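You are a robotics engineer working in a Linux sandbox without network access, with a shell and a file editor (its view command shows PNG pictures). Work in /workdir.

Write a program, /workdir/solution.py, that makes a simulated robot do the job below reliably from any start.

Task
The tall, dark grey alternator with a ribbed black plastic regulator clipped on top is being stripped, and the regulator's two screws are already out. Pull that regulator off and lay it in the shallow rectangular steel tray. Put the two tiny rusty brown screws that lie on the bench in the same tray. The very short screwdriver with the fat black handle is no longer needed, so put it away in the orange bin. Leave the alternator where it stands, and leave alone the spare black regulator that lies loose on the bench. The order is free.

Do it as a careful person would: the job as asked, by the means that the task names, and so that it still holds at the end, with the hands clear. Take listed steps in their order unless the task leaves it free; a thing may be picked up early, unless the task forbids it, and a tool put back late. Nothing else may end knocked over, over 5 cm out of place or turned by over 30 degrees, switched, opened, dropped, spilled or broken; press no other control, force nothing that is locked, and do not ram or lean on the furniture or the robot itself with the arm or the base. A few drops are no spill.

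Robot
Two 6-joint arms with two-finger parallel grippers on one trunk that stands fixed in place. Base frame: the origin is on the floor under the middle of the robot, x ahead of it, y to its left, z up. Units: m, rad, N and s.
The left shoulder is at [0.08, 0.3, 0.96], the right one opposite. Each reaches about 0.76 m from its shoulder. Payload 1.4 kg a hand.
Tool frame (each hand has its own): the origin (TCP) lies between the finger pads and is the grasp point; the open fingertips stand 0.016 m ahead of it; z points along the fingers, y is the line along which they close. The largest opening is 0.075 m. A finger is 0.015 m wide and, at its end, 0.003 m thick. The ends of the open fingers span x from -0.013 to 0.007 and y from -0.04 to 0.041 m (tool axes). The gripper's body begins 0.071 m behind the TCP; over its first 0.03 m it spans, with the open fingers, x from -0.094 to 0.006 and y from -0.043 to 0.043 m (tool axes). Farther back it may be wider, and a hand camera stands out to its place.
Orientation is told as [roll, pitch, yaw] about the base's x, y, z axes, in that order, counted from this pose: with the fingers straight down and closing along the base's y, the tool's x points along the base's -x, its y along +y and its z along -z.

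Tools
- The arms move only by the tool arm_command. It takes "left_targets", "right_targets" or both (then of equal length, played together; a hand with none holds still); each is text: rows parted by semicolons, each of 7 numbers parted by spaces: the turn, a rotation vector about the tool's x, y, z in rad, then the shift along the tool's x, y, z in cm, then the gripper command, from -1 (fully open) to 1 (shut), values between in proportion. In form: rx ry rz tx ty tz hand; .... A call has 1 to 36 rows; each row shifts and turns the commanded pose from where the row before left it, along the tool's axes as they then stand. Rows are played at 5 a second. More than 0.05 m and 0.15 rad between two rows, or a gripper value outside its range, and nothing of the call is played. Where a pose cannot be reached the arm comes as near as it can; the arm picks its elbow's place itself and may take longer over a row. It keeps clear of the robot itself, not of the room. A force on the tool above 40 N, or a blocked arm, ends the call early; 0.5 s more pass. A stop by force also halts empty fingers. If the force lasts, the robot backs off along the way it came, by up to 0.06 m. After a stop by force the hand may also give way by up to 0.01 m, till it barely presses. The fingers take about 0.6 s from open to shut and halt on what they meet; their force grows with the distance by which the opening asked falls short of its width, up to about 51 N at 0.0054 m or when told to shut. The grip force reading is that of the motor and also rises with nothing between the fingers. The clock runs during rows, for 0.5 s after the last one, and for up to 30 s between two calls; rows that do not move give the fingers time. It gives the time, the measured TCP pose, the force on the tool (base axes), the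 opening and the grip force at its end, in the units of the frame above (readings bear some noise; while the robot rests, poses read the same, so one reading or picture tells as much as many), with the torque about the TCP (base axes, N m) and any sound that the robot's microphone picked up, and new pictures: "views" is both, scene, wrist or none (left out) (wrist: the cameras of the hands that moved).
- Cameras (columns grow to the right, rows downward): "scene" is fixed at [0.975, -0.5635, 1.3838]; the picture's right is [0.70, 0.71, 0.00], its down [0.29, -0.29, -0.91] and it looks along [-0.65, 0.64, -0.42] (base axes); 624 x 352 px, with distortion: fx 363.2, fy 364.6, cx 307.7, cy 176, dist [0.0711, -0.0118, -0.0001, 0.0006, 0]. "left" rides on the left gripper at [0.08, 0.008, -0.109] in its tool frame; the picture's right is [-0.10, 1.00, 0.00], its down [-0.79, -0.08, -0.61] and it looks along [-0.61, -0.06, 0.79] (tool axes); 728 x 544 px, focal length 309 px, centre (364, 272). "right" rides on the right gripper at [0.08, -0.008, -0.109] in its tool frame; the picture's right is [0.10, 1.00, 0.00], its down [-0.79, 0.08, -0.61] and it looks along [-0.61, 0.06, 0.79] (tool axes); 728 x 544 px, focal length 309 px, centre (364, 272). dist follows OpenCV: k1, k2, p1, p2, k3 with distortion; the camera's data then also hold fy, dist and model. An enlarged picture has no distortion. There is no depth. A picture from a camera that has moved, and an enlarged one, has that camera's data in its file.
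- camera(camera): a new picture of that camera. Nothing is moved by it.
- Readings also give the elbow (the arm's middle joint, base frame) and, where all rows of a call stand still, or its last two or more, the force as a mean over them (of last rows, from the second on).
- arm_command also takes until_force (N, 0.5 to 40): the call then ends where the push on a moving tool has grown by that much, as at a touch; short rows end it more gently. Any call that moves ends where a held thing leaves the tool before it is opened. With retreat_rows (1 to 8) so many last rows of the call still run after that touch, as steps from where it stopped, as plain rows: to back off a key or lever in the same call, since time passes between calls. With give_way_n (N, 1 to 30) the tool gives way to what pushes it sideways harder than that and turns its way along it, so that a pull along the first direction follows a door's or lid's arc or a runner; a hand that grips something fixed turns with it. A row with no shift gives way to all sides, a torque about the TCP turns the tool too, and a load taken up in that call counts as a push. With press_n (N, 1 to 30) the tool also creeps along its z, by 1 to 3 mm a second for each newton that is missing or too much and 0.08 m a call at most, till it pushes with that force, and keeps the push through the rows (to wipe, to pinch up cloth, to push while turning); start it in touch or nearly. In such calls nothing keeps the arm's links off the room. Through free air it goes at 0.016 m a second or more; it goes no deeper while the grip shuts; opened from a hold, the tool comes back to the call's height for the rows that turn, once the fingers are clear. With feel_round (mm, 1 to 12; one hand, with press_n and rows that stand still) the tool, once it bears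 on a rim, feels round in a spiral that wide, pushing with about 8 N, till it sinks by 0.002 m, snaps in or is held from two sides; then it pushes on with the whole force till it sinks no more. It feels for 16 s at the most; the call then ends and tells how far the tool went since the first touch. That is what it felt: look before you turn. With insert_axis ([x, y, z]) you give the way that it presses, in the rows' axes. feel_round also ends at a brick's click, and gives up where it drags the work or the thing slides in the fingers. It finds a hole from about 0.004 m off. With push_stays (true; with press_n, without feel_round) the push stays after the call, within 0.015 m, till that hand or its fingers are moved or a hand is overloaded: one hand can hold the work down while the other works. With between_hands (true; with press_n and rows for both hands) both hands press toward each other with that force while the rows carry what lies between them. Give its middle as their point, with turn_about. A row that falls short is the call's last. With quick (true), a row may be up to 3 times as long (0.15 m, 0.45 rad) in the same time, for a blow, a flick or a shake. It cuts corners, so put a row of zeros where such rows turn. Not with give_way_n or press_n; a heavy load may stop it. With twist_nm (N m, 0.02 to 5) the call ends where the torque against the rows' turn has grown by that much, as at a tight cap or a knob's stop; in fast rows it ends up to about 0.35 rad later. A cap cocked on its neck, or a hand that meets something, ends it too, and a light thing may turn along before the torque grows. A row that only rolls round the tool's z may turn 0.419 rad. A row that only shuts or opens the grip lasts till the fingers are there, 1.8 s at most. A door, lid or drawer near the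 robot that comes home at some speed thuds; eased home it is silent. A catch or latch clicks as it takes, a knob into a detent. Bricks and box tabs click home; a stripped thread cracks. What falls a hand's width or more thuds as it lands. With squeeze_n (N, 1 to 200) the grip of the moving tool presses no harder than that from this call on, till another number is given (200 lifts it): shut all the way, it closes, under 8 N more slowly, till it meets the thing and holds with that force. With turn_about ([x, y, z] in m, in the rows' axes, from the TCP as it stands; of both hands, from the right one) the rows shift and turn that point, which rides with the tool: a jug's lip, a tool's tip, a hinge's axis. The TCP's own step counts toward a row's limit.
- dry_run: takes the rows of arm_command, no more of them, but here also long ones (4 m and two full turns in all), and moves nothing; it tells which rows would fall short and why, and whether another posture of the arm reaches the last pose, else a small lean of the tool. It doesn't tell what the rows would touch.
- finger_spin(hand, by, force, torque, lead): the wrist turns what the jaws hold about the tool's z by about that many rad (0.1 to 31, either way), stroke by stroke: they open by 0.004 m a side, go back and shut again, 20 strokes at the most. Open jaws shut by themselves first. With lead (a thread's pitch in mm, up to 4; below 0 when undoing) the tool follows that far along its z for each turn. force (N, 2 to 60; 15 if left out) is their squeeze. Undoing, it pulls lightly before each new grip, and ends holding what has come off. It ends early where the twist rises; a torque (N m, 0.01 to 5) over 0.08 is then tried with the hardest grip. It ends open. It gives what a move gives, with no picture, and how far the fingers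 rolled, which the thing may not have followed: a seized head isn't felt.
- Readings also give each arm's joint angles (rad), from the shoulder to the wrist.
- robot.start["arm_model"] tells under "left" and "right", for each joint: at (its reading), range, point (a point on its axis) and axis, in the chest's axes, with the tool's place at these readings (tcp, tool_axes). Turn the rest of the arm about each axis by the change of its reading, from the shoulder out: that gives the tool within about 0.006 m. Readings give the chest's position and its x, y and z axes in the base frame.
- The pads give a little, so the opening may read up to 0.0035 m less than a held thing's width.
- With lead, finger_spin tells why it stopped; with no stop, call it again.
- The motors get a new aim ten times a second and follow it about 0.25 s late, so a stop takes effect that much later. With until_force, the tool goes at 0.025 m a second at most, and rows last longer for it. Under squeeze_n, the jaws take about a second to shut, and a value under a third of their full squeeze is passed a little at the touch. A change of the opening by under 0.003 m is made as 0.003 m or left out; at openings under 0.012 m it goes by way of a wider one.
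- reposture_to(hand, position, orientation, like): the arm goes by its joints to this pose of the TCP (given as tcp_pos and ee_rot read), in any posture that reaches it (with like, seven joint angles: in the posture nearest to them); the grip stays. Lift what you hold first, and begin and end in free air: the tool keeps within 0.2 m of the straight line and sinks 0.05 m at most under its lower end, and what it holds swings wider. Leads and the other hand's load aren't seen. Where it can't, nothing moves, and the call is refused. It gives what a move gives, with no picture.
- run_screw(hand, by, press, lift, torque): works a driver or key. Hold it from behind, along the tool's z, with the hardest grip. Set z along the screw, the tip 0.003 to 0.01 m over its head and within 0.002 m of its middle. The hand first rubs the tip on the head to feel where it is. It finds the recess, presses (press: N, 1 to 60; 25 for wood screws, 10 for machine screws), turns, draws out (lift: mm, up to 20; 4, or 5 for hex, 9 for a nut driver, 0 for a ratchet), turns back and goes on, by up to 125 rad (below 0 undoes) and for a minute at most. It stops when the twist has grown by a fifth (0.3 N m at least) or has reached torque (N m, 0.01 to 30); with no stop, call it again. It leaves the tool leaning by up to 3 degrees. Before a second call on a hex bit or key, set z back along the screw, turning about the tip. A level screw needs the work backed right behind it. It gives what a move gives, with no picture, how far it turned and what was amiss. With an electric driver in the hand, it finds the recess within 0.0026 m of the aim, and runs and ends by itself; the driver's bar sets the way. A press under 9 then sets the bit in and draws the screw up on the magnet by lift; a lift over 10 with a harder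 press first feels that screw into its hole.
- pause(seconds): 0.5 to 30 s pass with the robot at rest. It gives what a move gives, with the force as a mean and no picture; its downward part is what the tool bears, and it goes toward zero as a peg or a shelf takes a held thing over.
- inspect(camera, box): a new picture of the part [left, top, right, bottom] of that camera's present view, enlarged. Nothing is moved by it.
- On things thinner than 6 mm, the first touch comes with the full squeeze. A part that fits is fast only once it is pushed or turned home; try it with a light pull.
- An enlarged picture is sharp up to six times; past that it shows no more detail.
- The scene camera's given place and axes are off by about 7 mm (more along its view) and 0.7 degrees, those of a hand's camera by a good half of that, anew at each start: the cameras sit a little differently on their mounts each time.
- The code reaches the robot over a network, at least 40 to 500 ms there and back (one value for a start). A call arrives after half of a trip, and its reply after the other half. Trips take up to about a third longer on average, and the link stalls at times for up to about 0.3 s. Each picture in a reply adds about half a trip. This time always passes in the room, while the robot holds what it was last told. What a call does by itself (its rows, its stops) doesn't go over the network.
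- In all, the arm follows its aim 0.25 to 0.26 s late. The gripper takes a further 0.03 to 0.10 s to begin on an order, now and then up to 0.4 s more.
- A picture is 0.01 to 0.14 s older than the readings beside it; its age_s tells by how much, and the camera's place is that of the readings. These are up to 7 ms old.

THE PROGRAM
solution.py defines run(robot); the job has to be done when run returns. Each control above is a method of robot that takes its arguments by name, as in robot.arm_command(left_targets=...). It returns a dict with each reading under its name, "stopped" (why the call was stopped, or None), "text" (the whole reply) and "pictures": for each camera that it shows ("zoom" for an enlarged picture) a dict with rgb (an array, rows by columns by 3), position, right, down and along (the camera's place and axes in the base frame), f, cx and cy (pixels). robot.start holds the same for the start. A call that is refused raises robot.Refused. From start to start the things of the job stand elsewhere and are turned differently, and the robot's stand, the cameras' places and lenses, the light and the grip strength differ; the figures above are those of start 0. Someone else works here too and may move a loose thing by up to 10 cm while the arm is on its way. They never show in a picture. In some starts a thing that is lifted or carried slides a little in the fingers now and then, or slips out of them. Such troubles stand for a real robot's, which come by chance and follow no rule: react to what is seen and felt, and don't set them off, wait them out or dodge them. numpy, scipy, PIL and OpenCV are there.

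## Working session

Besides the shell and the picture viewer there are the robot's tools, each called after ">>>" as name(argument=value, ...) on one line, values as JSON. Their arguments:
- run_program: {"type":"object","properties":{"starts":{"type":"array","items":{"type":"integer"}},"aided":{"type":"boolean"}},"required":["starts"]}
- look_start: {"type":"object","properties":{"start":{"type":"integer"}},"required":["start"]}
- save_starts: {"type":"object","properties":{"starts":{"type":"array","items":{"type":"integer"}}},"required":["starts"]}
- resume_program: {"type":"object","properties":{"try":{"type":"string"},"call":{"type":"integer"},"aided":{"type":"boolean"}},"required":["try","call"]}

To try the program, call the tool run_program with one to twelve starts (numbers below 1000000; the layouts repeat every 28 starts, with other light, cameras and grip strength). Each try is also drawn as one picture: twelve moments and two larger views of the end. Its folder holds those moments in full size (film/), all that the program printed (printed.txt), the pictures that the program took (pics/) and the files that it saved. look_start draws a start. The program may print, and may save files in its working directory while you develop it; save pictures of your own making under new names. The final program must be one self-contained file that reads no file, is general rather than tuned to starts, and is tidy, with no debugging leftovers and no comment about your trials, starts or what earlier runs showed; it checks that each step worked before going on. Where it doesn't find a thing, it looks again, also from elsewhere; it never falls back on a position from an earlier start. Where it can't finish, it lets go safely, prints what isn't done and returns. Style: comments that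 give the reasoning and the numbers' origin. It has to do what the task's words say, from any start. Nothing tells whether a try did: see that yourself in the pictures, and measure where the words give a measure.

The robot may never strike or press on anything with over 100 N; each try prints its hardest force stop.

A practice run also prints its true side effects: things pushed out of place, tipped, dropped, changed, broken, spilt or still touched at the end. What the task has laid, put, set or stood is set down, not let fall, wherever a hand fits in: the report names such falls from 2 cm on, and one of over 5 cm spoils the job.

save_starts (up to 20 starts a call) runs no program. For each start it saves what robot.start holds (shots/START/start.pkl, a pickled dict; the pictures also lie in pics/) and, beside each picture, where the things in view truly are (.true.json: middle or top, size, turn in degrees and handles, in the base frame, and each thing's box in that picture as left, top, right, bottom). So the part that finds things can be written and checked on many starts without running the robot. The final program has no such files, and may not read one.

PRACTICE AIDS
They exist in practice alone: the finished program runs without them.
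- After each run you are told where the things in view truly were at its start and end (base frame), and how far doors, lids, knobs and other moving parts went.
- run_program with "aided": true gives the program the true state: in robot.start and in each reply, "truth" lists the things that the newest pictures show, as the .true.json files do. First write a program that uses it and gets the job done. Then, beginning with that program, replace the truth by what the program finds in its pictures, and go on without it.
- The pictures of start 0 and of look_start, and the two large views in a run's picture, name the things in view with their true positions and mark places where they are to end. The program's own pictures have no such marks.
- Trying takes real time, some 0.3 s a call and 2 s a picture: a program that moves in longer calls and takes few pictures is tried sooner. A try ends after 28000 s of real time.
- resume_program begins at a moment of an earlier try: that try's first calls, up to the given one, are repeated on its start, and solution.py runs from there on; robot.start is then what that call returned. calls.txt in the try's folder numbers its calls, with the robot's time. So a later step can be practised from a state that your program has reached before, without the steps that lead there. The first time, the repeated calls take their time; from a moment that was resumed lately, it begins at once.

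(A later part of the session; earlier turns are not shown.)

```bash
cd /workdir; cut -c1-200 runs/014_start4/log.txt; echo; grep -v creep runs/014_start2/log.txt | cut -c1-200
```

```text
calibrated 887 0.33
bench 0.8799
  find steel tray 14 0.32 [ 507.8 -174.5  900.9] 0.5 | 0.24 [ 489.3 -175.2  900.9] 0.0 | 0.09 [424.8 261.3 900.9] 90.0
  find orange bin 14 
  find regulator on the alternator 14 0.23 [ 484.   -15.5 1021.3] 12.5
  find screwdriver 14 0.68 [527.8 188.  895.9] -1.1 | 0.06 [616.   78.3 895.9] -77.7 | 0.04 [612.3  99.3 895.9] 21.9
  find screw 14 0.79 [ 403.  -117.   887.9] 0.0 | 0.66 [ 400.  -183.   887.9] 0.0 | 0.19 [482.  350.  887.9] 0.0
  find screw 14 0.66 [ 400.  -183.   887.9] 0.0 | 0.19 [482.  350.  887.9] 0.0 | 0.18 [496.  344.  887.9] 0.0
  find orange bin 14 
  stance right (array([ 475.3, -207.8, 1049.6,   45.7,   25. ]), 'room 113.3')
   step right [ 475.3 -207.8 1049.6   45.7   25. ] [-0.1 -3.5  1.2] 75.1 [-8.  -1.5 -5.5]
   look01 right
  stance right (array([ 463. , -187.1, 1049.6,   15.7,   25. ]), 'room 85.0')
   step right [ 463.  -187.1 1049.6   15.7   25. ] [ 0.6 -1.1 -4.4] 75.1 [0.9 0.2 0.5]
   look02 right
  stance right (array([ 462.7, -163. , 1049.6,  -14.3,   25. ]), 'room 58.1')
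   step right [ 462.7 -163.  1049.6  -14.3   25. ] [ 0.1 -1.1  1.8] 75.1 [-6.4 -5.  -6.5]
   look03 right
  find steel tray 3 0.36 [ 507.5 -174.5  900.9] 0.0 | 0.36 [ 507.5 -174.5  900.9] 0.0 | 0.20 [ 532.3 -174.5  900.9] 0.2
  find orange bin 3 
  stance right (array([ 513.5, -166. , 1045.1,   49.8,   30. ]), 'room 64.4')
   step right [ 513.5 -166.  1045.1   49.8   30. ] [-1.6  1.8  2.7] 75.1 [2.  0.3 1.2]
   look04 right
  stance right (array([ 497.3, -142.6, 1045.1,   19.8,   30. ]), 'room 35.1')
   step right [ 497.3 -142.6 1045.1   19.8   30. ] [ 2.3 -1.3 -5.9] 75.1 [1.2 0.2 0.4]
   look05 right
  stance right (array([ 470. , -109.8, 1064.6,  -10.2,   35. ]), 'room 34.6')
   step right [ 470.  -109.8 1064.6  -10.2   35. ] [ 1.6  0.1 -1.2] 75.1 [2.1 0.8 1.1]
   look06 right
  find steel tray 3 0.38 [ 507.5 -173.2  900.9] 0.2 | 0.38 [ 507.5 -173.2  900.9] 0.2 | 0.15 [ 571.  -172.5  900.9] 1.0
  find orange bin 3 
   step right [ 348.1 -299.1 1072.1    2.9   20.4] [ 2.   1.8 -1.7] 75.1 [3.3 1.5 2.6]
  stance left (array([ 464.3,  154.5, 1045.1,  -53.4,   30. ]), 'room 88.4')
   step left [ 464.3  154.5 1045.1  -53.4   30. ] [1.1 4.2 1.3] 75.1 [-9.4  3.5 -5.7]
   look07 left
  stance left (array([ 454.4,  128.8, 1049.6,  -23.4,   25. ]), 'room 57.2')
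   step left [ 454.4  128.8 1049.6  -23.4   25. ] [0.3 1.4 1.2] 75.1 [-8.   4.3 -6.4]
   look08 left
  stance left (array([ 442.4,  104. , 1045.1,    6.6,   30. ]), 'room 33.8')
   step left [ 442.4  104.  1045.1    6.6   30. ] [ 1.6  0.7 -1.7] 75.1 [ 7.4 -2.9  4.8]
   look09 left
  find orange bin 3 

calibrated 781 0.24
bench 0.8837
  find steel tray 14 0.40 [ 503.5 -129.   904.7] 0.2 | 0.26 [ 486.5 -129.   904.7] 0.2 | 0.17 [551.8 292.8 904.7] 1.0
  find orange bin 14 0.27 [ 485.5 -253.   953.7] 0.0 | 0.15 [ 440.5 -253.   953.7] 0.8 | 0.13 [ 532.  -252.5  953.7] 0.5
  find regulator on the alternator 14 0.29 [ 479.    28.3 1024.5] 12.0 | 0.11 [ 600.5  406.8 1021.9] -126.8 | 0.04 [ 729.3  307.5 1024.7] -161.0
  find screwdriver 14 0.77 [522.  230.5 899.7] 0.0 | 0.23 [558.5 164.8 899.7] -62.3 | 0.11 [519.5 396.8 899.7] -26.3
  find screw 14 0.88 [415.  -55.  891.7] 0.0 | 0.76 [ 396.  -169.   891.7] 0.0 | 0.31 [576.  -79.  891.7] 0.0
  find screw 14 0.76 [ 396.  -169.   891.7] 0.0 | 0.31 [576.  -79.  891.7] 0.0
== screw
  stance right (array([402.8, -80.7, 997.9,  64.6,  15. ]), 'room 58.1')
   step right [402.8 -80.7 997.9  64.6  15. ] [ 1.7 -2.3  1.1] 75.2 [-7.5 -5.2 -5.8]
   look01 right
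  stance right (array([391.6, -71.2, 997.9,  34.6,  15. ]), 'room 66.0')
   step right [391.6 -71.2 997.9  34.6  15. ] [ 2.3 -0.3 -4.3] 75.2 [3.2 2.  0.9]
   look02 right
  stance right (array([386.6, -57.3, 997.9,   4.6,  15. ]), 'room 47.1')
   step right [386.6 -57.3 997.9   4.6  15. ] [ 0.7 -1.8  1.7] 75.2 [-5.8 -5.3 -4.3]
   look03 right
  find steel tray 3 0.38 [ 504.  -128.5  904.7] 0.2 | 0.38 [ 504.  -128.5  904.7] 0.2 | 0.23 [ 479.8 -153.7  904.7] 90.0
  find screw 3 0.87 [415.  -54.  891.7] 0.0 | 0.18 [550.  -81.  891.7] 0.0
  stance right (array([417.3, -52.4, 885.7,  34.7,  25. ]), 'room 6.2')
  stance right (array([417.3, -52.4, 885.7,  34.7,  25. ]), 'room 6.2')
   step right [403.4 -62.  921.9  34.7  25. ] [-1.   2.3 -4.8] 24.0 [3.6 4.  0.9]
   look04 right
  find steel tray 1 0.28 [ 506.  -127.5  904.7] 0.5 | 0.28 [ 506.  -127.5  904.7] 0.5 | 0.22 [ 523.5 -127.   904.7] 0.8
  find orange bin 1 
   zoom05 right
  find screw 1 0.90 [416.  -54.  891.7] 0.0 | 0.07 [460.  -60.  891.7] 0.0 | 0.04 [464.  -84.  891.7] 0.0
   sideways 0.6
  grip 8.8 [-2.2 -1.7  0.6]
   lift [-0.9 -0.3 -9. ] 8.8 [-1.3 -0.7 -3.1]
  stance right (array([ 459.5, -140.6,  887.9,    0.2,   25.4]), 'room 12.2')
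  route 27 2
   step right [ 438.9 -112.3  934.4   12.8   24.9] [-1.7  3.7 -1. ] 8.8 [-5.8 -3.1 -2.4]
   step right [ 459.5 -140.6  930.9    0.2   25.4] [-2.5  3.  -0.4] 8.8 [-4.3 -2.3 -1.2]
   look06 right
  find steel tray 1 0.38 [ 506.  -127.7  904.7] 0.5 | 0.38 [ 506.  -127.7  904.7] 0.5 | 0.27 [ 489.8 -145.5  904.7] 0.5
   step right [ 461.6 -140.1  930.9    0.5   25.4] [-1.8  3.7  0.2] 8.8 [-4.1 -1.8 -1.2]
   step right [ 461.6 -140.1  930.9    0.5   25.4] [-0.8 -1.1 -7.2] 18.8 [5.5 0.7 0.2]
== screw
  stance right (array([ 442.4, -163. ,  997.9,   51.7,   15. ]), 'room 51.5')
   step right [ 442.4 -163.   997.9   51.7   15. ] [-0.8  0.8  1.1] 18.8 [-4.4 -0.1 -2.9]
   look07 right
  stance right (array([ 433.5, -151.2,  997.9,   21.7,   15. ]), 'room 57.7')
   step right [ 433.5 -151.2  997.9   21.7   15. ] [ 0.3 -1.5 -4.5] 18.8 [4.6 1.3 2.8]
   look08 right
  stance right (array([ 431.8, -136.6,  997.9,   -8.3,   15. ]), 'room 69.7')
   step right [ 431.8 -136.6  997.9   -8.3   15. ] [-0.5 -1.4  2.6] 18.8 [-8.9 -4.2 -4.7]
   look09 right
  find steel tray 3 0.37 [ 504.5 -129.5  904.7] -0.3 | 0.37 [ 504.5 -129.5  904.7] -0.2 | 0.21 [ 480.  -104.7  904.7] 90.0
  find orange bin 3 0.23 [ 483.8 -252.   953.7] 0.0 | 0.23 [ 483.8 -252.   953.7] 0.0 | 0.18 [ 452.  -252.   953.7] -0.3
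  find screw 3 0.86 [ 462.  -139.7  891.7] -0.0 | 0.18 [485.  -78.7 891.7] -0.0 | 0.17 [580.  -76.7 891.7] -0.0
== screw
  stance right (array([ 377.1, -166.1, 1000. ,   -8.7,   10. ]), 'room 55.7')
   step right [ 377.1 -166.1 1000.    -8.7   10. ] [ 2.3  1.9 -2.6] 18.8 [6.2 4.5 3.1]
   look10 right
  stance right (array([ 378.2, -175.9, 1000. ,   21.3,   10. ]), 'room 51.1')
   step right [ 378.2 -175.9 1000.    21.3   10. ] [ 0.5  1.2 -2.6] 18.8 [0.7 0.8 0.4]
   look11 right
  stance right (array([ 384.1, -183.9, 1000. ,   51.3,   10. ]), 'room 46.6')
   step right [ 384.1 -183.9 1000.    51.3   10. ] [ 0.7  0.4 -1.9] 18.8 [0.1 0.5 1. ]
   look12 right
  find steel tray 3 0.41 [ 504.3 -130.   904.7] -0.0 | 0.41 [ 504.3 -130.   904.7] 0.0 | 0.27 [ 480.8 -105.7  904.7] 89.3
  find orange bin 3 0.25 [ 486.3 -252.5  953.7] 0.0 | 0.25 [ 486.3 -252.5  953.7] 0.0 | 0.23 [ 513.3 -217.2  953.7] -89.7
  find screw 3 0.87 [ 397.  -169.   891.7] 0.0 | 0.08 [ 397.  -205.   891.7] 0.0 | 0.07 [555.  -84.  891.7] 0.0
  stance right (array([ 401.4, -171.4,  885.7,  -28.8,   40. ]), 'room 12.2')
  stance right (array([ 401.4, -171.4,  885.7,  -28.8,   40. ]), 'room 12.2')
   step right [ 378.9 -159.1  916.3  -28.8   40. ] [ 1.7 -0.1  2.7] 24.0 [-2.1 -3.1 -0.6]
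   look13 right
  find steel tray 1 0.21 [ 503.3 -130.2  904.7] 0.5 | 0.15 [ 491.5 -135.7  904.7] 1.2 | 0.15 [ 419.  -136.5  904.7] 0.2
  find orange bin 1 
   zoom14 right
  find screw 1 0.73 [ 398.  -168.   891.7] 0.0 | 0.87 [ 477.  -143.   891.7] 0.0 | 0.66 [ 381.  -161.   891.7] 0.0
   sideways -1.3
  grip 8.8 [-1.9  0.   2.6]
   lift [-1.3 -3.  -6. ] 8.8 [ 3.9  0.5 -2.3]
  stance right (array([ 462.2, -112.4,  889. ,   -0. ,   40.5]), 'room 6.1')
  route 23 2
   step right [ 446.9 -121.2  938.    -5.2   40.2] [-4.1 -1.3 -0.2] 8.8 [-4.1 -2.4 -1.8]
   step right [ 462.2 -112.4  932.    -0.    40.5] [-3.9 -0.4  0.7] 8.8 [-6.  -4.2 -2.3]
   look15 right
  find steel tray 1 0.29 [ 506.8 -128.5  904.7] 1.0 | 0.29 [ 506.8 -128.5  904.7] 1.0 | 0.25 [ 482.  -127.2  904.7] 0.5
   step right [ 464.4 -111.6  932.     1.    40.5] [-3.7 -0.3  0.6] 8.8 [-3.8 -0.9 -0.9]
   step right [ 464.4 -111.6  932.     1.    40.5] [-1.8 -0.5 -7.7] 18.8 [-1.2  0.2 -3.6]
== screw
  stance right (array([ 443.9, -132.8,  997.9,   55.5,   15. ]), 'room 72.8')
   step right [ 443.9 -132.8  997.9   55.5   15. ] [-1.5  0.2  3. ] 18.8 [-10.8  -3.6  -5.5]
   look16 right
  stance right (array([ 434.4, -121.6,  997.9,   25.5,   15. ]), 'room 65.2')
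   step right [ 434.4 -121.6  997.9   25.5   15. ] [ 1.1 -1.3 -4.6] 18.8 [5.7 2.7 2.2]
   look17 right
  stance right (array([ 431.7, -107.1,  997.9,   -4.5,   15. ]), 'room 60.4')
   step right [ 431.7 -107.1  997.9   -4.5   15. ] [ 1.1 -2.4  2.5] 18.8 [ 1.7 -0.5  1.2]
   look18 right
  find steel tray 3 0.35 [ 504.5 -129.2  904.7] -0.2 | 0.35 [ 504.5 -129.2  904.7] -0.2 | 0.20 [ 460.3 -129.2  904.7] 0.0
  find orange bin 3 0.24 [ 479.8 -251.5  953.7] 0.5 | 0.24 [ 479.8 -251.5  953.7] 0.5 | 0.19 [ 455.3 -250.5  953.7] 0.5
  find screw 3 0.85 [ 461.1 -110.3  891.7] -0.0 | 0.16 [526.1 -81.3 891.7] -0.0 | 0.16 [571.1 -76.3 891.7] -0.0
== screwdriver
   step right [ 348.2 -303.6 1078.1    2.2   23. ] [ 3.5 -1.  -1.4] 18.8 [1.  0.1 0.9]
  stance left (array([ 499.7,  248.2, 1005.9,  -38.6,   15. ]), 'room 79.7')
   step left [ 499.7  248.2 1005.9  -38.6   15. ] [ 0.2  4.  -0.1] 75.2 [-10.6   0.6  -6. ]
   look19 left
  stance left (array([ 493.8,  234.7, 1005.9,   -8.6,   15. ]), 'room 67.4')
   step left [ 493.8  234.7 1005.9   -8.6   15. ] [ 0.8  0.5 -5.6] 75.2 [-1.1  0.4 -2. ]
   look20 left
  stance left (array([ 495.5,  220.1, 1005.9,   21.4,   15. ]), 'room 52.1')
   step left [ 495.5  220.1 1005.9   21.4   15. ] [0.3 1.5 2.3] 75.2 [-10.5   3.   -6.4]
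   look21 left
  find screwdriver 3 0.78 [524.3 230.5 899.7] 0.0 | 0.78 [524.5 230.5 899.7] -0.8 | 0.16 [570.  297.5 899.7] -46.6
  stance right None
  stance left (array([528.5, 230.5, 891.7,   0. ,  28. ]), 'room 66.4')
  stance left (array([528.5, 230.5, 891.7,   0. ,  28. ]), 'room 66.4')
   step left [509.7 230.5 927.    0.   28. ] [-2.  -2.9 -4.6] 42.0 [ 5.5 -1.9  1.3]
   look22 left
  find steel tray 1 0.17 [639.3 -47.5 904.7] 23.0 | 0.09 [572.3  47.3 904.7] -54.8 | 0.09 [572.3  47.3 904.7] -54.8
  find orange bin 1 
  find screwdriver 1 0.75 [519.8 232.  899.7] 0.0 | 0.75 [519.8 231.8 899.7] 0.0 | 0.75 [519.8 231.8 899.7] 0.0
   sideways -1.4
   step left [509.8 231.9 927.    0.   28. ] [-1.8 -1.9 -4.8] 42.0 [ 2.3 -1.1 -0.6]
  grip 25.6 [ 0.7 -0.4  0.3]
   lift [ 0.8  1.6 -7.1] 25.6 [ 6.4 -0.1  0. ]
  stance left (array([413.8, -48.7, 899.7, -10. ,  38. ]), 'room 12.0')
  route 341 4
   step left [402.2 110.  925.8  -5.1  32.9] [-1.4  2.8 -6.2] 25.6 [ 5.7 -4.6  1. ]
   step left [374.9  47.3 928.3  -7.4  35.3] [-2.3  3.3 -2.3] 25.6 [-2.7  3.2 -2.5]
   step left [371.2 -36.4 931.2   5.   38. ] [-1.8  3.5 -2.2] 25.6 [-2.7  9.1 -2.6]
   step left [389.5 -44.4 931.2 -10.   38. ] [-3.5 -1.3 -7.5] 25.6 [ 2.8 -4.2  0.7]
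   look23 left
  find steel tray 1 0.18 [ 505.5 -123.2  904.7] 4.0 | 0.19 [ 398.3 -105.5  904.7] -89.7 | 0.15 [432.   -4.7 904.7] 63.5
  find orange bin 1 0.12 [ 383.8 -105.   953.7] -51.0 | 0.09 [ 488.  -157.5  953.7] 76.5 | 0.08 [ 486.5 -229.   953.7] 5.3
   step left [389.5 -44.4 931.2 -10.   38. ] [ 2.5 -0.2 -4.6] 35.6 [ 4.6 -5.4  0.6]
== screwdriver
  route 51 2
   step left [392.  -44.6 936.7 -10.2  38. ] [-1.5  2.1 -8.1] 35.6 [-0.6  1.  -2.7]
   step left [ 343.3  293.7 1068.    -0.5   17.1] [-1.6 -1.4 -1.4] 35.6 [-4.8 -0.9 -5.3]
  stance right (array([ 396.4,  -74.5, 1005.9,   65.9,   15. ]), 'room 63.2')
   step right [ 396.4  -74.5 1005.9   65.9   15. ] [ 3.  -3.3  2. ] 18.8 [-8.8 -6.4 -5.2]
   look24 right
  stance right (array([ 385. ,  -65.2, 1005.9,   35.9,   15. ]), 'room 73.8')
   step right [ 385.   -65.2 1005.9   35.9   15. ] [ 2.2 -1.3 -3.6] 18.8 [2.5 1.7 0. ]
   look25 right
  stance right (array([ 379.7,  -51.4, 1005.9,    5.9,   15. ]), 'room 62.3')
   step right [ 379.7  -51.4 1005.9    5.9   15. ] [ 1.6 -1.3  1.8] 18.8 [-6.8 -5.2 -4.8]
   look26 right
  find steel tray 3 0.35 [ 503.8 -128.5  904.7] -0.2 | 0.35 [ 503.8 -128.5  904.7] -0.2 | 0.22 [ 487.  -128.   904.7] 1.0
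  find screwdriver 3 0.68 [408.8 -48.  899.7] -9.4 | 0.68 [408.8 -47.8 899.7] -10.1 | 0.22 [ 496.3 -183.8  899.7] 1.1
  stance right (array([415.4, -49.1, 891.7,  -9.4,  40. ]), 'room 12.2')
  stance right (array([415.4, -49.1, 891.7,  -9.4,  40. ]), 'room 12.2')
  route 11 2
   step right [389.2 -45.7 930.9  -7.8  37.5] [ 1.2 -0.8 -2.9] 41.6 [1.6 2.3 1.8]
   step right [390.  -44.9 922.3  -9.4  40. ] [ 0.7 -1.1 -2.6] 41.6 [ 4.2  2.7 -0.1]
   look27 right
  find steel tray 1 0.22 [ 504.8 -124.2  904.7] 2.5 | 0.17 [ 398.3 -105.7  904.7] 88.5 | 0.16 [488.3   2.  904.7] -10.3
  find orange bin 1 0.10 [ 462.  -155.2  953.7] 77.7 | 0.06 [ 466.  -238.7  953.7] -68.0 | 0.04 [ 475.  -254.2  953.7] -8.5
  find screwdriver 1 0.59 [405.8 -45.8 899.7] -8.3 | 0.59 [406.  -46.  899.7] -8.3 | 0.08 [410.5 -90.3 899.7] 31.6
   sideways -2.0
  grip 26.0 [-0.1  0.5  1.8]
   lift [ -1.5  -3.2 -10.6] 26.0 [ 0.7 -1.  -3. ]
  stance right (array([ 466.4, -252.1,  900.7,    0.5,   20.2]), 'room 4.5')
  route 64 3
   step right [395.6 -92.6 928.6  -7.3  34.8] [ 0.5  2.5 -3.7] 26.0 [ 1.7  2.8 -0.8]
   step right [ 443.8 -192.   989.    -2.4   25.6] [-3.   0.3 -1.1] 26.0 [-5.2 -1.1 -2.7]
   step right [ 466.4 -252.1  992.7    0.5   20.2] [-0.6  0.1 -0.9] 26.0 [-2.6  0.8 -1.2]
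   look28 right
  find orange bin 1 0.38 [ 487.3 -252.2  953.7] 0.2 | 0.38 [ 487.3 -252.2  953.7] 0.2 | 0.30 [ 454.  -252.5  953.7] 0.5
   step right [ 473.9 -252.8  992.7    0.2   20.2] [-1.   0.6 -0.9] 26.0 [-6.6  0.4 -4.6]
   step right [ 473.9 -252.8  992.7    0.2   20.2] [-1.1  0.2 -4.3] 36.0 [-2.4 -1.  -2.8]
== screwdriver
  stance right (array([ 447.9, -269.5, 1005.9,   36.6,   15. ]), 'room 52.0')
   step right [ 447.9 -269.5 1005.9   36.6   15. ] [-0.6  1.1  1.8] 36.0 [-3.9  0.9 -2.7]
   look29 right
  stance right (array([ 442.5, -255.8, 1005.9,    6.6,   15. ]), 'room 55.6')
   step right [ 442.5 -255.8 1005.9    6.6   15. ] [ 0.5 -2.  -4. ] 36.0 [5.4 0.3 3.2]
   look30 right
  stance right (array([ 444.6, -241.3, 1005.9,  -23.4,   15. ]), 'room 53.0')
   step right [ 444.6 -241.3 1005.9  -23.4   15. ] [-0.  -1.8  1.2] 36.0 [-2.3 -1.  -1.1]
   look31 right
  find steel tray 3 0.36 [ 504.5 -130.5  904.7] -0.8 | 0.36 [ 504.5 -130.5  904.7] -0.7 | 0.25 [ 522.5 -131.   904.7] -0.8
  find orange bin 3 0.26 [ 486.8 -254.2  953.7] -0.2 | 0.26 [ 486.8 -254.2  953.7] -0.2 | 0.18 [ 459.3 -254.   953.7] -0.5
  find screwdriver 3 0.69 [ 461.3 -252.9  899.7] -7.6 | 0.68 [ 461.3 -253.3  899.7] -8.6 | 0.12 [ 496.3 -193.6  899.7] -3.8
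== regulator
  stance right (array([ 450. ,  -43.9, 1102.3,   68.1,   45. ]), 'room 74.0')
   step right [ 450.   -43.9 1102.3   68.1   45. ] [ 1.7 -5.9  2. ] 36.0 [4.4 0.2 4.7]
   look32 right
  stance right (array([ 423.3,  -15.4, 1108.8,   38.1,   40. ]), 'room 83.3')
< truncated lines 229-311 >
  route 22 2
   step right [ 489.6 -114.2 1031.    10.    27.7] [ 0.2 -3.4 -8.1] 57.6 [ 1.8  1.3 -1.1]
   step right [ 541.2  -85.7 1063.8   57.5   46. ] [-1.4  0.8  4.4] 57.6 [-10.8  -1.9  -6.9]
   look47 right
  find steel tray 1 0.23 [632.3 -36.2 904.7] -86.8 | 0.15 [575.5 -19.  904.7] 8.5 | 0.14 [649.3 -10.7 904.7] 15.3
  find orange bin 1 
   zoom48 right
  find regulator on the alternator 1 0.09 [ 545.   -82.7 1027.9] -123.7 | 0.13 [ 525.3  -62.2 1024.9] 50.3 | 0.12 [ 555.5  -18.5 1023.6] -136.3
  stance right (array([ 500.3, -142.3, 1103.6,   54.5,   45. ]), 'room 62.3')
   step right [ 500.3 -142.3 1103.6   54.5   45. ] [ 3.6  1.4 -2.4] 57.6 [9.1 1.4 6.9]
   look49 right
  stance right (array([ 481.1, -108.3, 1110.1,   24.5,   40. ]), 'room 67.6')
   step right [ 481.1 -108.3 1110.1   24.5   40. ] [ 0.8 -3.3  5. ] 57.6 [-5.5 -2.9 -6.9]
   look50 right
  stance right (array([ 468.1,  -71.5, 1103.6,   -5.5,   45. ]), 'room 68.2')
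   step right [ 468.1  -71.5 1103.6   -5.5   45. ] [-0.3 -2.7  3.3] 57.6 [-6.  -6.  -7.2]
   look51 right
  find steel tray 3 0.14 [406.   47.8 904.7] 21.7 | 0.12 [624.  -58.5 904.7] -67.2 | 0.09 [630.5 -10.2 904.7] 29.7
  find regulator on the alternator 3 0.06 [ 542.3  -83.5 1027.3] -116.5 | 0.09 [ 646.5  -57.5 1024.9] 22.5 | 0.05 [ 516.3  -18.2 1024.9] 25.5
   step right [ 348.2 -303.6 1078.1    2.2   23. ] [ 3.1 -1.8 -1.6] 57.6 [3.8 1.6 2.9]
  find regulator on the alternator 14 0.08 [ 725.2  281.5 1025.4] -186.2 | 0.07 [ 587.8  395.  1023.9] -117.7 | 0.05 [ 549.5  -85.  1026.4] -113.5
  stance left (array([ 644.1,  331.4, 1080.4,  -31.6,   60. ]), 'room 175.8')
   step left [ 644.1  331.4 1080.4  -31.6   60. ] [-2.9 -3.7  3.2] 35.6 [-9.8 -3.7 -5.1]
   look52 left
  stance left (array([ 635.2,  284. , 1088.5,   -1.6,   55. ]), 'room 196.5')
   step left [ 635.2  284.  1088.5   -1.6   55. ] [ 1.7 19.6 -7.8] 35.6 [-4.9  4.5 -5. ]
   look53 left
  stance left (array([ 641.5,  236.2, 1080.4,   28.4,   60. ]), 'room 175.8')
   step left [ 641.5  236.2 1080.4   28.4   60. ] [-7.2 19.1  6.2] 35.2 [-10.4   4.8  -5.1]
   look54 left
  find regulator on the alternator 3 0.09 [ 587.2  400.5 1025.8] -275.5 | 0.09 [ 643.   161.3 1026.9] -228.2 | 0.07 [ 680.8  319.8 1023.7] -191.0
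  stance left (array([ 528.3,  344.8, 1101.7,   40.2,   45. ]), 'room 235.0')
   step left [ 528.3  344.8 1101.7   40.2   45. ] [ 1.3 -2.1 -3.3] 35.6 [ 6.8 -0.5  4.6]
   look55 left
  stance left (array([ 518.2,  382.5, 1108.2,   10.2,   40. ]), 'room 254.0')
   step left [ 518.2  382.5 1108.2   10.2   40. ] [-0.5 -2.4  0.9] 35.6 [-4.5 -2.5 -5.5]
   look56 left
  stance left (array([ 514.6,  421.3, 1101.7,  -19.8,   45. ]), 'room 235.0')
   step left [ 514.6  421.3 1101.7  -19.8   45. ] [-1.  -2.8  1.3] 35.6 [-7.  -5.2 -7. ]
   look57 left
  find regulator on the alternator 3 0.14 [ 548.8  -74.7 1027.3] -130.7 | 0.09 [ 657.5  356.  1023.2] -15.5 | 0.08 [ 703.8  318.3 1020.2] 0.8
   step left [ 343.3  293.7 1068.    -0.5   17.1] [ 3.2  1.6 -2.1] 35.6 [3.  1.4 2.6]
  stance right (array([ 460.7, -184.4, 1108.9,   51. ,   40. ]), 'room 77.2')
   step right [ 460.7 -184.4 1108.9   51.    40. ] [ 1.4 -6.   2. ] 57.6 [-7.9 -1.3 -8.4]
   look58 right
  stance right (array([ 446.3, -152.1, 1114.8,   21. ,   35. ]), 'room 81.4')
   step right [ 446.3 -152.1 1114.8   21.    35. ] [ 1.6 -3.4  2.4] 57.6 [-6.8 -2.5 -6.1]
   look59 right
  stance right (array([ 435.4, -118.4, 1108.9,   -9. ,   40. ]), 'room 75.3')
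   step right [ 435.4 -118.4 1108.9   -9.    40. ] [ 1.3 -3.1  4.6] 57.6 [1.2 0.3 2.5]
   look60 right
  find steel tray 3 0.31 [ 502.5 -129.2  904.7] 0.2 | 0.31 [ 502.5 -129.2  904.7] 0.2 | 0.23 [ 527.  -130.7  904.7] -0.8
  find orange bin 3 0.36 [ 481.  -252.2  953.7] 0.5 | 0.36 [ 481.  -252.2  953.7] 0.5 | 0.21 [ 509.8 -252.5  953.7] 0.2
  find regulator on the alternator 3 0.08 [ 580.3  -13.7 1022.8] 54.3 | 0.06 [ 628.3  -26.5 1029.2] 57.3 | 0.03 [ 545.   -80.7 1026.9] -119.0
  stance right (array([ 422.8, -225.3, 1114.8,  -23.3,   35. ]), 'room 91.1')
   step right [ 422.8 -225.3 1114.8  -23.3   35. ] [ 5.4 -1.3 -1.3] 57.6 [6.1 3.2 6.9]
   look61 right
  stance right (array([ 426.1, -256.7, 1119.9,    6.7,   30. ]), 'room 113.3')
   step right [ 426.1 -256.7 1119.9    6.7   30. ] [ 0.6 -0.6 -0.5] 57.6 [-2.8  1.3 -3.9]
   look62 right
  stance right (array([ 430.2, -288. , 1114.8,   36.7,   35. ]), 'room 134.3')
   step right [ 430.2 -288.  1114.8   36.7   35. ] [ 1.4 -0.2  1.9] 57.6 [1.7 0.6 2.7]
   look63 right
  find steel tray 3 0.29 [ 503.5 -131.2  904.7] -0.5 | 0.29 [ 503.5 -131.2  904.7] -0.5 | 0.22 [502.5 -34.2 904.7] -0.5
  find orange bin 3 0.36 [ 480.5 -254.   953.7] 0.0 | 0.36 [ 480.5 -254.   953.7] 0.0 | 0.15 [ 451.8 -218.2  953.7] -89.2
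  find regulator on the alternator 3 0.08 [ 399.5 -355.5 1028.2] -1.0 | 0.07 [ 542.   -75.5 1027.7] -107.5 | 0.05 [ 632.5 -129.  1020.7] -143.5
  stance right (array([ 392.6, -112.2, 1108.9,   64.8,   40. ]), 'room 78.7')
   step right [ 392.6 -112.2 1108.9   64.8   40. ] [ 0.4 -6.5  3.4] 57.6 [-2.4 -0.6 -0.4]
   look64 right
  stance right (array([ 371. ,  -84.2, 1114.8,   34.8,   35. ]), 'room 100.1')
   step right [ 371.   -84.2 1114.8   34.8   35. ] [ 1.5 -3.5  4.2] 57.6 [1.6 0.3 3. ]
   look65 right
  stance right (array([ 352.3,  -54.1, 1108.9,    4.8,   40. ]), 'room 120.5')
   step right [ 352.3  -54.1 1108.9    4.8   40. ] [ 1.4 -4.1  3.7] 57.6 [-2.7 -5.  -5.1]
   look66 right
  find steel tray 3 0.34 [ 504.5 -128.7  904.7] 0.5 | 0.34 [ 504.5 -128.7  904.7] 0.5 | 0.20 [ 504.8 -166.5  904.7] 1.5
  find regulator on the alternator 3 0.07 [ 547.   -72.5 1026.6] -114.0 | 0.09 [ 527.8   26.  1024.7] 27.3 | 0.09 [ 511.1   21.7 1025.2] -150.5
  stance right (array([ 545. , -151.5, 1095.4,  -17.7,   50. ]), 'room 51.9')
   step right [ 545.  -151.5 1095.4  -17.7   50. ] [-5.   0.9  2.1] 57.6 [-8.2 -4.3 -5.7]
   look67 right
  stance right (array([ 549.2, -193.7, 1102.5,   12.3,   45. ]), 'room 62.5')
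   step right [ 549.2 -193.7 1102.5   12.3   45. ] [0.9 0.8 1. ] 57.6 [ 1.   0.5 -0.5]
   look68 right
  stance right (array([ 562.8, -233.9, 1095.4,   42.3,   50. ]), 'room 63.6')
   step right [ 562.8 -233.9 1095.4   42.3   50. ] [-0.6 -0.8  3.9] 57.6 [-6.8  1.7 -5.3]
   look69 right
  find steel tray 3 0.13 [623.3 -60.2 904.7] -68.5 | 0.12 [528.  -22.2 904.7] 83.8 | 0.09 [616.3 -13.2 904.7] 63.2
  find regulator on the alternator 3 0.07 [ 549.3  -75.7 1021.9] -129.2 | 0.08 [ 490.5  -46.2 1023.7] -119.2 | 0.08 [ 651.   -45.2 1025.8] -146.7
TROUBLE the regulator on the alternator was not found
== regulator
  stance right (array([ 465.4, -198.2, 1051.6,   50.3,   30. ]), 'room 30.3')
   step right [ 465.4 -198.2 1051.6   50.3   30. ] [ 3.5 -3.1 -1.3] 57.6 [8.9 0.1 5.1]
   look70 right
  stance right (array([ 438.5, -160.2, 1051.6,   20.3,   30. ]), 'room 26.5')
   step right [ 438.5 -160.2 1051.6   20.3   30. ] [ 2.1 -3.  -1. ] 57.6 [5.6 0.6 5.1]
   look71 right
  stance right (array([ 421.2, -111.6, 1043.1,   -9.7,   35. ]), 'room 25.5')
   step right [ 421.2 -111.6 1043.1   -9.7   35. ] [ 1.4 -3.4  2.7] 57.6 [-2.  -2.6 -1.2]
   look72 right
  find steel tray 3 0.39 [ 504.3 -129.2  904.7] 0.0 | 0.39 [ 504.3 -129.2  904.7] 0.0 | 0.28 [ 445.  -128.7  904.7] -0.5
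  find orange bin 3 0.24 [ 480.5 -251.5  953.7] 1.5 | 0.24 [ 480.5 -251.5  953.7] 1.5 | 0.17 [ 452.8 -287.5  953.7] -89.2
    blob [366.   -7.8] 56 x 10
    blob [ 483.1 -258.1] 29 x 20
    blob [ 637.3 -187.3] 19 x 17
    blob [ 674.2 -200.1] 31 x 16
  find regulator 3 -0.48 [ 483.1 -258.1  895.7] -17.5
  find regulator on the alternator 3 0.12 [ 508.2   -7.2 1026.7] 25.8 | 0.08 [ 549.5  -73.  1028.8] -120.5 | 0.10 [ 551.2   -7.  1024.5] -142.3
   step right [ 348.2 -303.6 1078.1    2.2   23. ] [ 2.4 -1.1 -4.3] 57.6 [ 0.9  0.8 -0.7]
    blob [ 484.2 -257.4] 31 x 22
  find regulator 14 -0.39 [ 484.2 -257.4  895.7] -12.7
  stance right (array([ 453.7, -191.7, 1010.4,   51. ,   35. ]), 'room 22.7')
   step right [ 453.7 -191.7 1010.4   51.    35. ] [-4.1 -6.1  0.5] 57.6 [-5.4 -0.7 -3. ]
   look73 right
  stance right (array([ 433.2, -156.5, 1058.8,   21. ,   25. ]), 'room 35.0')
   step right [ 433.2 -156.5 1058.8   21.    25. ] [ 0.  -3.6  3.7] 57.6 [-4.6 -2.8 -5.2]
   look74 right
  stance right (array([ 424.9, -116.7, 1010.4,   -9. ,   35. ]), 'room 15.2')
   step right [ 424.9 -116.7 1010.4   -9.    35. ] [ 2.2 -1.7  1.5] 57.6 [7.2 3.1 3.5]
   look75 right
  find steel tray 3 0.36 [ 504.  -129.5  904.7] 0.0 | 0.36 [ 504.  -129.5  904.7] 0.0 | 0.16 [523.8 -32.5 904.7] 1.0
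  find orange bin 3 0.22 [ 480.  -253.2  953.7] 0.5 | 0.22 [ 480.  -253.2  953.7] 0.5 | 0.13 [ 499.8 -252.5  953.7] 0.0
    blob [362.4 -14.7] 45 x 20
    blob [364.3 -54.2] 16 x 13
    blob [ 483.8 -258.8] 34 x 21
  find regulator 3 -0.30 [ 483.8 -258.8  895.7] 11.4
  find regulator on the alternator 3 0.18 [ 550.     5.3 1025.6] -123.0 | 0.14 [ 526.8  -26.7 1024.1] 53.8 | 0.08 [ 547.   -82.5 1021.3] -129.2
  stance right (array([ 545.6,   -1.5, 1015.6,   57. ,   52. ]), 'room 85.3')
  stance right (array([ 545.6,   -1.5, 1015.6,   57. ,   52. ]), 'room 85.3')
  route 199 3
   step right [ 450.7  -95.1 1051.1    4.1   38.1] [-0.6 -2.2  3.6] 57.6 [-5.2 -3.9 -3.9]
   step right [ 521.9  -24.9 1073.    43.8   48.5] [-1.9 -1.8  5.9] 57.6 [-6.6 -3.1 -5. ]
   step right [ 545.6   -1.5 1063.6   57.    52. ] [-0.8 -0.1  7.8] 57.6 [-10.1  -3.   -6.4]
   look76 right
  find steel tray 1 0.07 [673.8   1.8 904.7] 24.7
  find orange bin 1 
   zoom77 right
  find regulator on the alternator 1 0.12 [ 547.8  -18.7 1024.5] -155.8 | 0.10 [ 585.3   57.  1024.3] -129.5 | 0.06 [ 553.3    4.5 1024.1] -124.8
  stance right (array([ 510.3,  -69.1, 1096.3,   61.9,   50. ]), 'room 56.4')
   step right [ 510.3  -69.1 1096.3   61.9   50. ] [ 3.8  0.9 -1.1] 57.6 [-3.7 -1.3 -2.7]
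   look78 right
  stance right (array([ 484. ,  -35.9, 1103.4,   31.9,   45. ]), 'room 61.4')
   step right [ 484.   -35.9 1103.4   31.9   45. ] [ 1.7 -3.4  5.5] 57.6 [-4.6 -3.2 -4.2]
   look79 right
  stance right (array([ 465.8,    2.4, 1096.3,    1.9,   50. ]), 'room 60.8')
   step right [ 465.8    2.4 1096.3    1.9   50. ] [ 0.7 -3.1  6.8] 57.6 [-6.6 -9.1 -7.6]
   look80 right
  find steel tray 3 0.16 [ 586.5 -134.5  904.7] 86.8 | 0.13 [580.  -11.7 904.7] 1.2 | 0.10 [608.  -10.2 904.7] 5.0
  find regulator on the alternator 3 0.11 [ 569.5  148.8 1023.6] -119.0 | 0.11 [ 449.   -43.  1024.3] -99.2 | 0.10 [ 629.3  141.8 1024.1] 56.3
   step right [ 348.2 -303.6 1078.1    2.2   23. ] [ 0.4  0.3 -1.4] 57.6 [0.9 1.4 0.1]
  find regulator on the alternator 14 0.07 [ 714.8  279.8 1027.7] -182.2 | 0.05 [ 557.8    5.  1024.9] -131.8 | 0.06 [ 713.8  303.  1028.6] -169.2
  stance left (array([ 633.8,  329.9, 1082.7,  -31.8,   60. ]), 'room 178.1')
   step left [ 633.8  329.9 1082.7  -31.8   60. ] [-3.7 -1.8  0.5] 35.6 [-10.   -3.7  -5.4]
   look81 left
  stance left (array([ 630.5,  282.4, 1098.4,   -1.8,   50. ]), 'room 219.0')
   step left [ 630.5  282.4 1098.4   -1.8   50. ] [-0.5  4.5  3.3] 35.6 [2.5 1.2 2. ]
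   look82 left
  stance left (array([ 630.8,  234.7, 1082.7,   28.2,   60. ]), 'room 140.2')
   step left [ 630.8  234.7 1082.7   28.2   60. ] [-4.9 17.3  4.2] 35.6 [-5.4  3.7 -2.4]
   look83 left
  find regulator on the alternator 3 0.09 [ 555.    -5.7 1028.6] -125.5 | 0.08 [ 691.   317.  1025.2] -189.3 | 0.07 [ 569.5  365.  1023.4] -275.0
   step left [ 343.3  293.7 1068.    -0.5   17.1] [ 4.3  0.3 -3.3] 35.6 [-1.1  0.  -3. ]
  stance right (array([ 459.5, -184.5, 1108.9,   51. ,   40. ]), 'room 114.0')
   step right [ 459.5 -184.5 1108.9   51.    40. ] [ 0.9 -5.2  2.7] 57.6 [-2.5 -1.3 -0.6]
   look84 right
  stance right (array([ 445.1, -152.1, 1114.8,   21. ,   35. ]), 'room 98.3')
   step right [ 445.1 -152.1 1114.8   21.    35. ] [ 0.7 -3.2  5.5] 57.6 [ 0.  -0.6  0.7]
   look85 right
  stance right (array([ 434.2, -118.4, 1108.9,   -9. ,   40. ]), 'room 79.7')
   step right [ 434.2 -118.4 1108.9   -9.    40. ] [ 2.1 -3.7  4. ] 57.6 [-5.5 -5.3 -7. ]
   look86 right
  find steel tray 3 0.29 [ 502.5 -129.7  904.7] 0.0 | 0.29 [ 502.5 -129.7  904.7] 0.0 | 0.23 [ 527.3 -130.5  904.7] -0.8
  find orange bin 3 0.35 [ 481.5 -252.2  953.7] 0.5 | 0.35 [ 481.5 -252.2  953.7] 0.5 | 0.19 [ 510.8 -252.5  953.7] -0.2
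  find regulator on the alternator 3 0.10 [ 557.     2.8 1025.8] -131.5 | 0.13 [ 603.8  -45.  1023.4] -291.5 | 0.09 [ 578.5  -14.5 1023.6] 55.8
  stance right (array([ 422.2, -227.9, 1114.8,  -23.6,   35. ]), 'room 139.6')
   step right [ 422.2 -227.9 1114.8  -23.6   35. ] [ 4.5 -0.9 -1.9] 57.6 [-2.1 -0.6 -4.4]
   look87 right
  stance right (array([ 425.3, -259.3, 1119.9,    6.4,   30. ]), 'room 164.0')
   step right [ 425.3 -259.3 1119.9    6.4   30. ] [ 0.7 -0.2  2.3] 57.6 [-6.8 -0.3 -6.9]
   look88 right
  stance right (array([ 429.2, -290.6, 1114.8,   36.4,   35. ]), 'room 158.4')
   step right [ 429.2 -290.6 1114.8   36.4   35. ] [ 0.1 -0.3  2.3] 57.6 [1.3 1.7 1.1]
   look89 right
  find steel tray 3 0.32 [ 503.5 -131.5  904.7] -0.5 | 0.32 [ 503.5 -131.5  904.7] -0.5 | 0.18 [ 570.5 -131.   904.7] 1.2
  find orange bin 3 0.36 [ 481.  -254.   953.7] 0.2 | 0.36 [ 481.  -254.   953.7] 0.2 | 0.16 [ 451.5 -218.5  953.7] 90.3
  find regulator on the alternator 3 0.12 [ 560.    20.8 1027.1] -122.5 | 0.06 [ 622.8 -135.5 1028.2] -156.8 | 0.05 [ 523.  -179.  1025.8] 39.5
  stance right (array([ 406.3,  -30.4, 1108.9,   72.5,   40. ]), 'room 75.6')
   step right [ 406.3  -30.4 1108.9   72.5   40. ] [ 2.5 -6.1  4.3] 57.6 [-6.4 -3.2 -5.7]
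   look90 right
  stance right (array([ 381.1,   -5.6, 1114.8,   42.5,   35. ]), 'room 94.7')
   step right [ 381.1   -5.6 1114.8   42.5   35. ] [ 2.5 -3.5  7.7] 57.6 [-2.2 -4.  -2.9]
   look91 right
  stance right (array([ 358.5,   21.7, 1108.9,   12.5,   40. ]), 'room 115.1')
   step right [ 358.5   21.7 1108.9   12.5   40. ] [ 2.4 -2.   6.1] 57.6 [-1.7 -4.6 -4.5]
   look92 right
  find regulator on the alternator 3 0.07 [ 555.8    1.3 1026.2] -123.0
  stance right (array([ 540.1,  -77.9, 1087.8,  -10.1,   55. ]), 'room 44.0')
   step right [ 540.1  -77.9 1087.8  -10.1   55. ] [-4.   0.4  2.8] 57.6 [-4.9 -2.5 -2.9]
   look93 right
  stance right (array([ 549.6, -122.4, 1095.4,   19.9,   50. ]), 'room 59.9')
   step right [ 549.6 -122.4 1095.4   19.9   50. ] [ 1.7  0.1 -6.9] 57.6 [-5.6 -0.8 -5.7]
   look94 right
  stance right (array([ 570.9, -162.6, 1087.8,   49.9,   55. ]), 'room 64.3')
   step right [ 570.9 -162.6 1087.8   49.9   55. ] [-0.2 -0.   5.9] 57.6 [-11.7   0.4  -6.1]
   look95 right
  find steel tray 3 0.16 [633.  -35.2 904.7] -83.0 | 0.15 [627.5 -57.  904.7] -71.2 | 0.13 [607.8 -13.7 904.7] -0.5
  find regulator on the alternator 3 0.11 [ 536.9  -61.7 1025.6] -113.5 | 0.10 [ 516.9 -212.2 1018.7] -227.2 | 0.07 [ 645.4  -63.2 1022.6] 13.5
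TROUBLE the regulator on the alternator was not found
   step right [ 348.2 -303.6 1078.1    2.2   23. ] [3.4 2.3 0.9] 57.6 [-0.9  1.3 -1. ]
```

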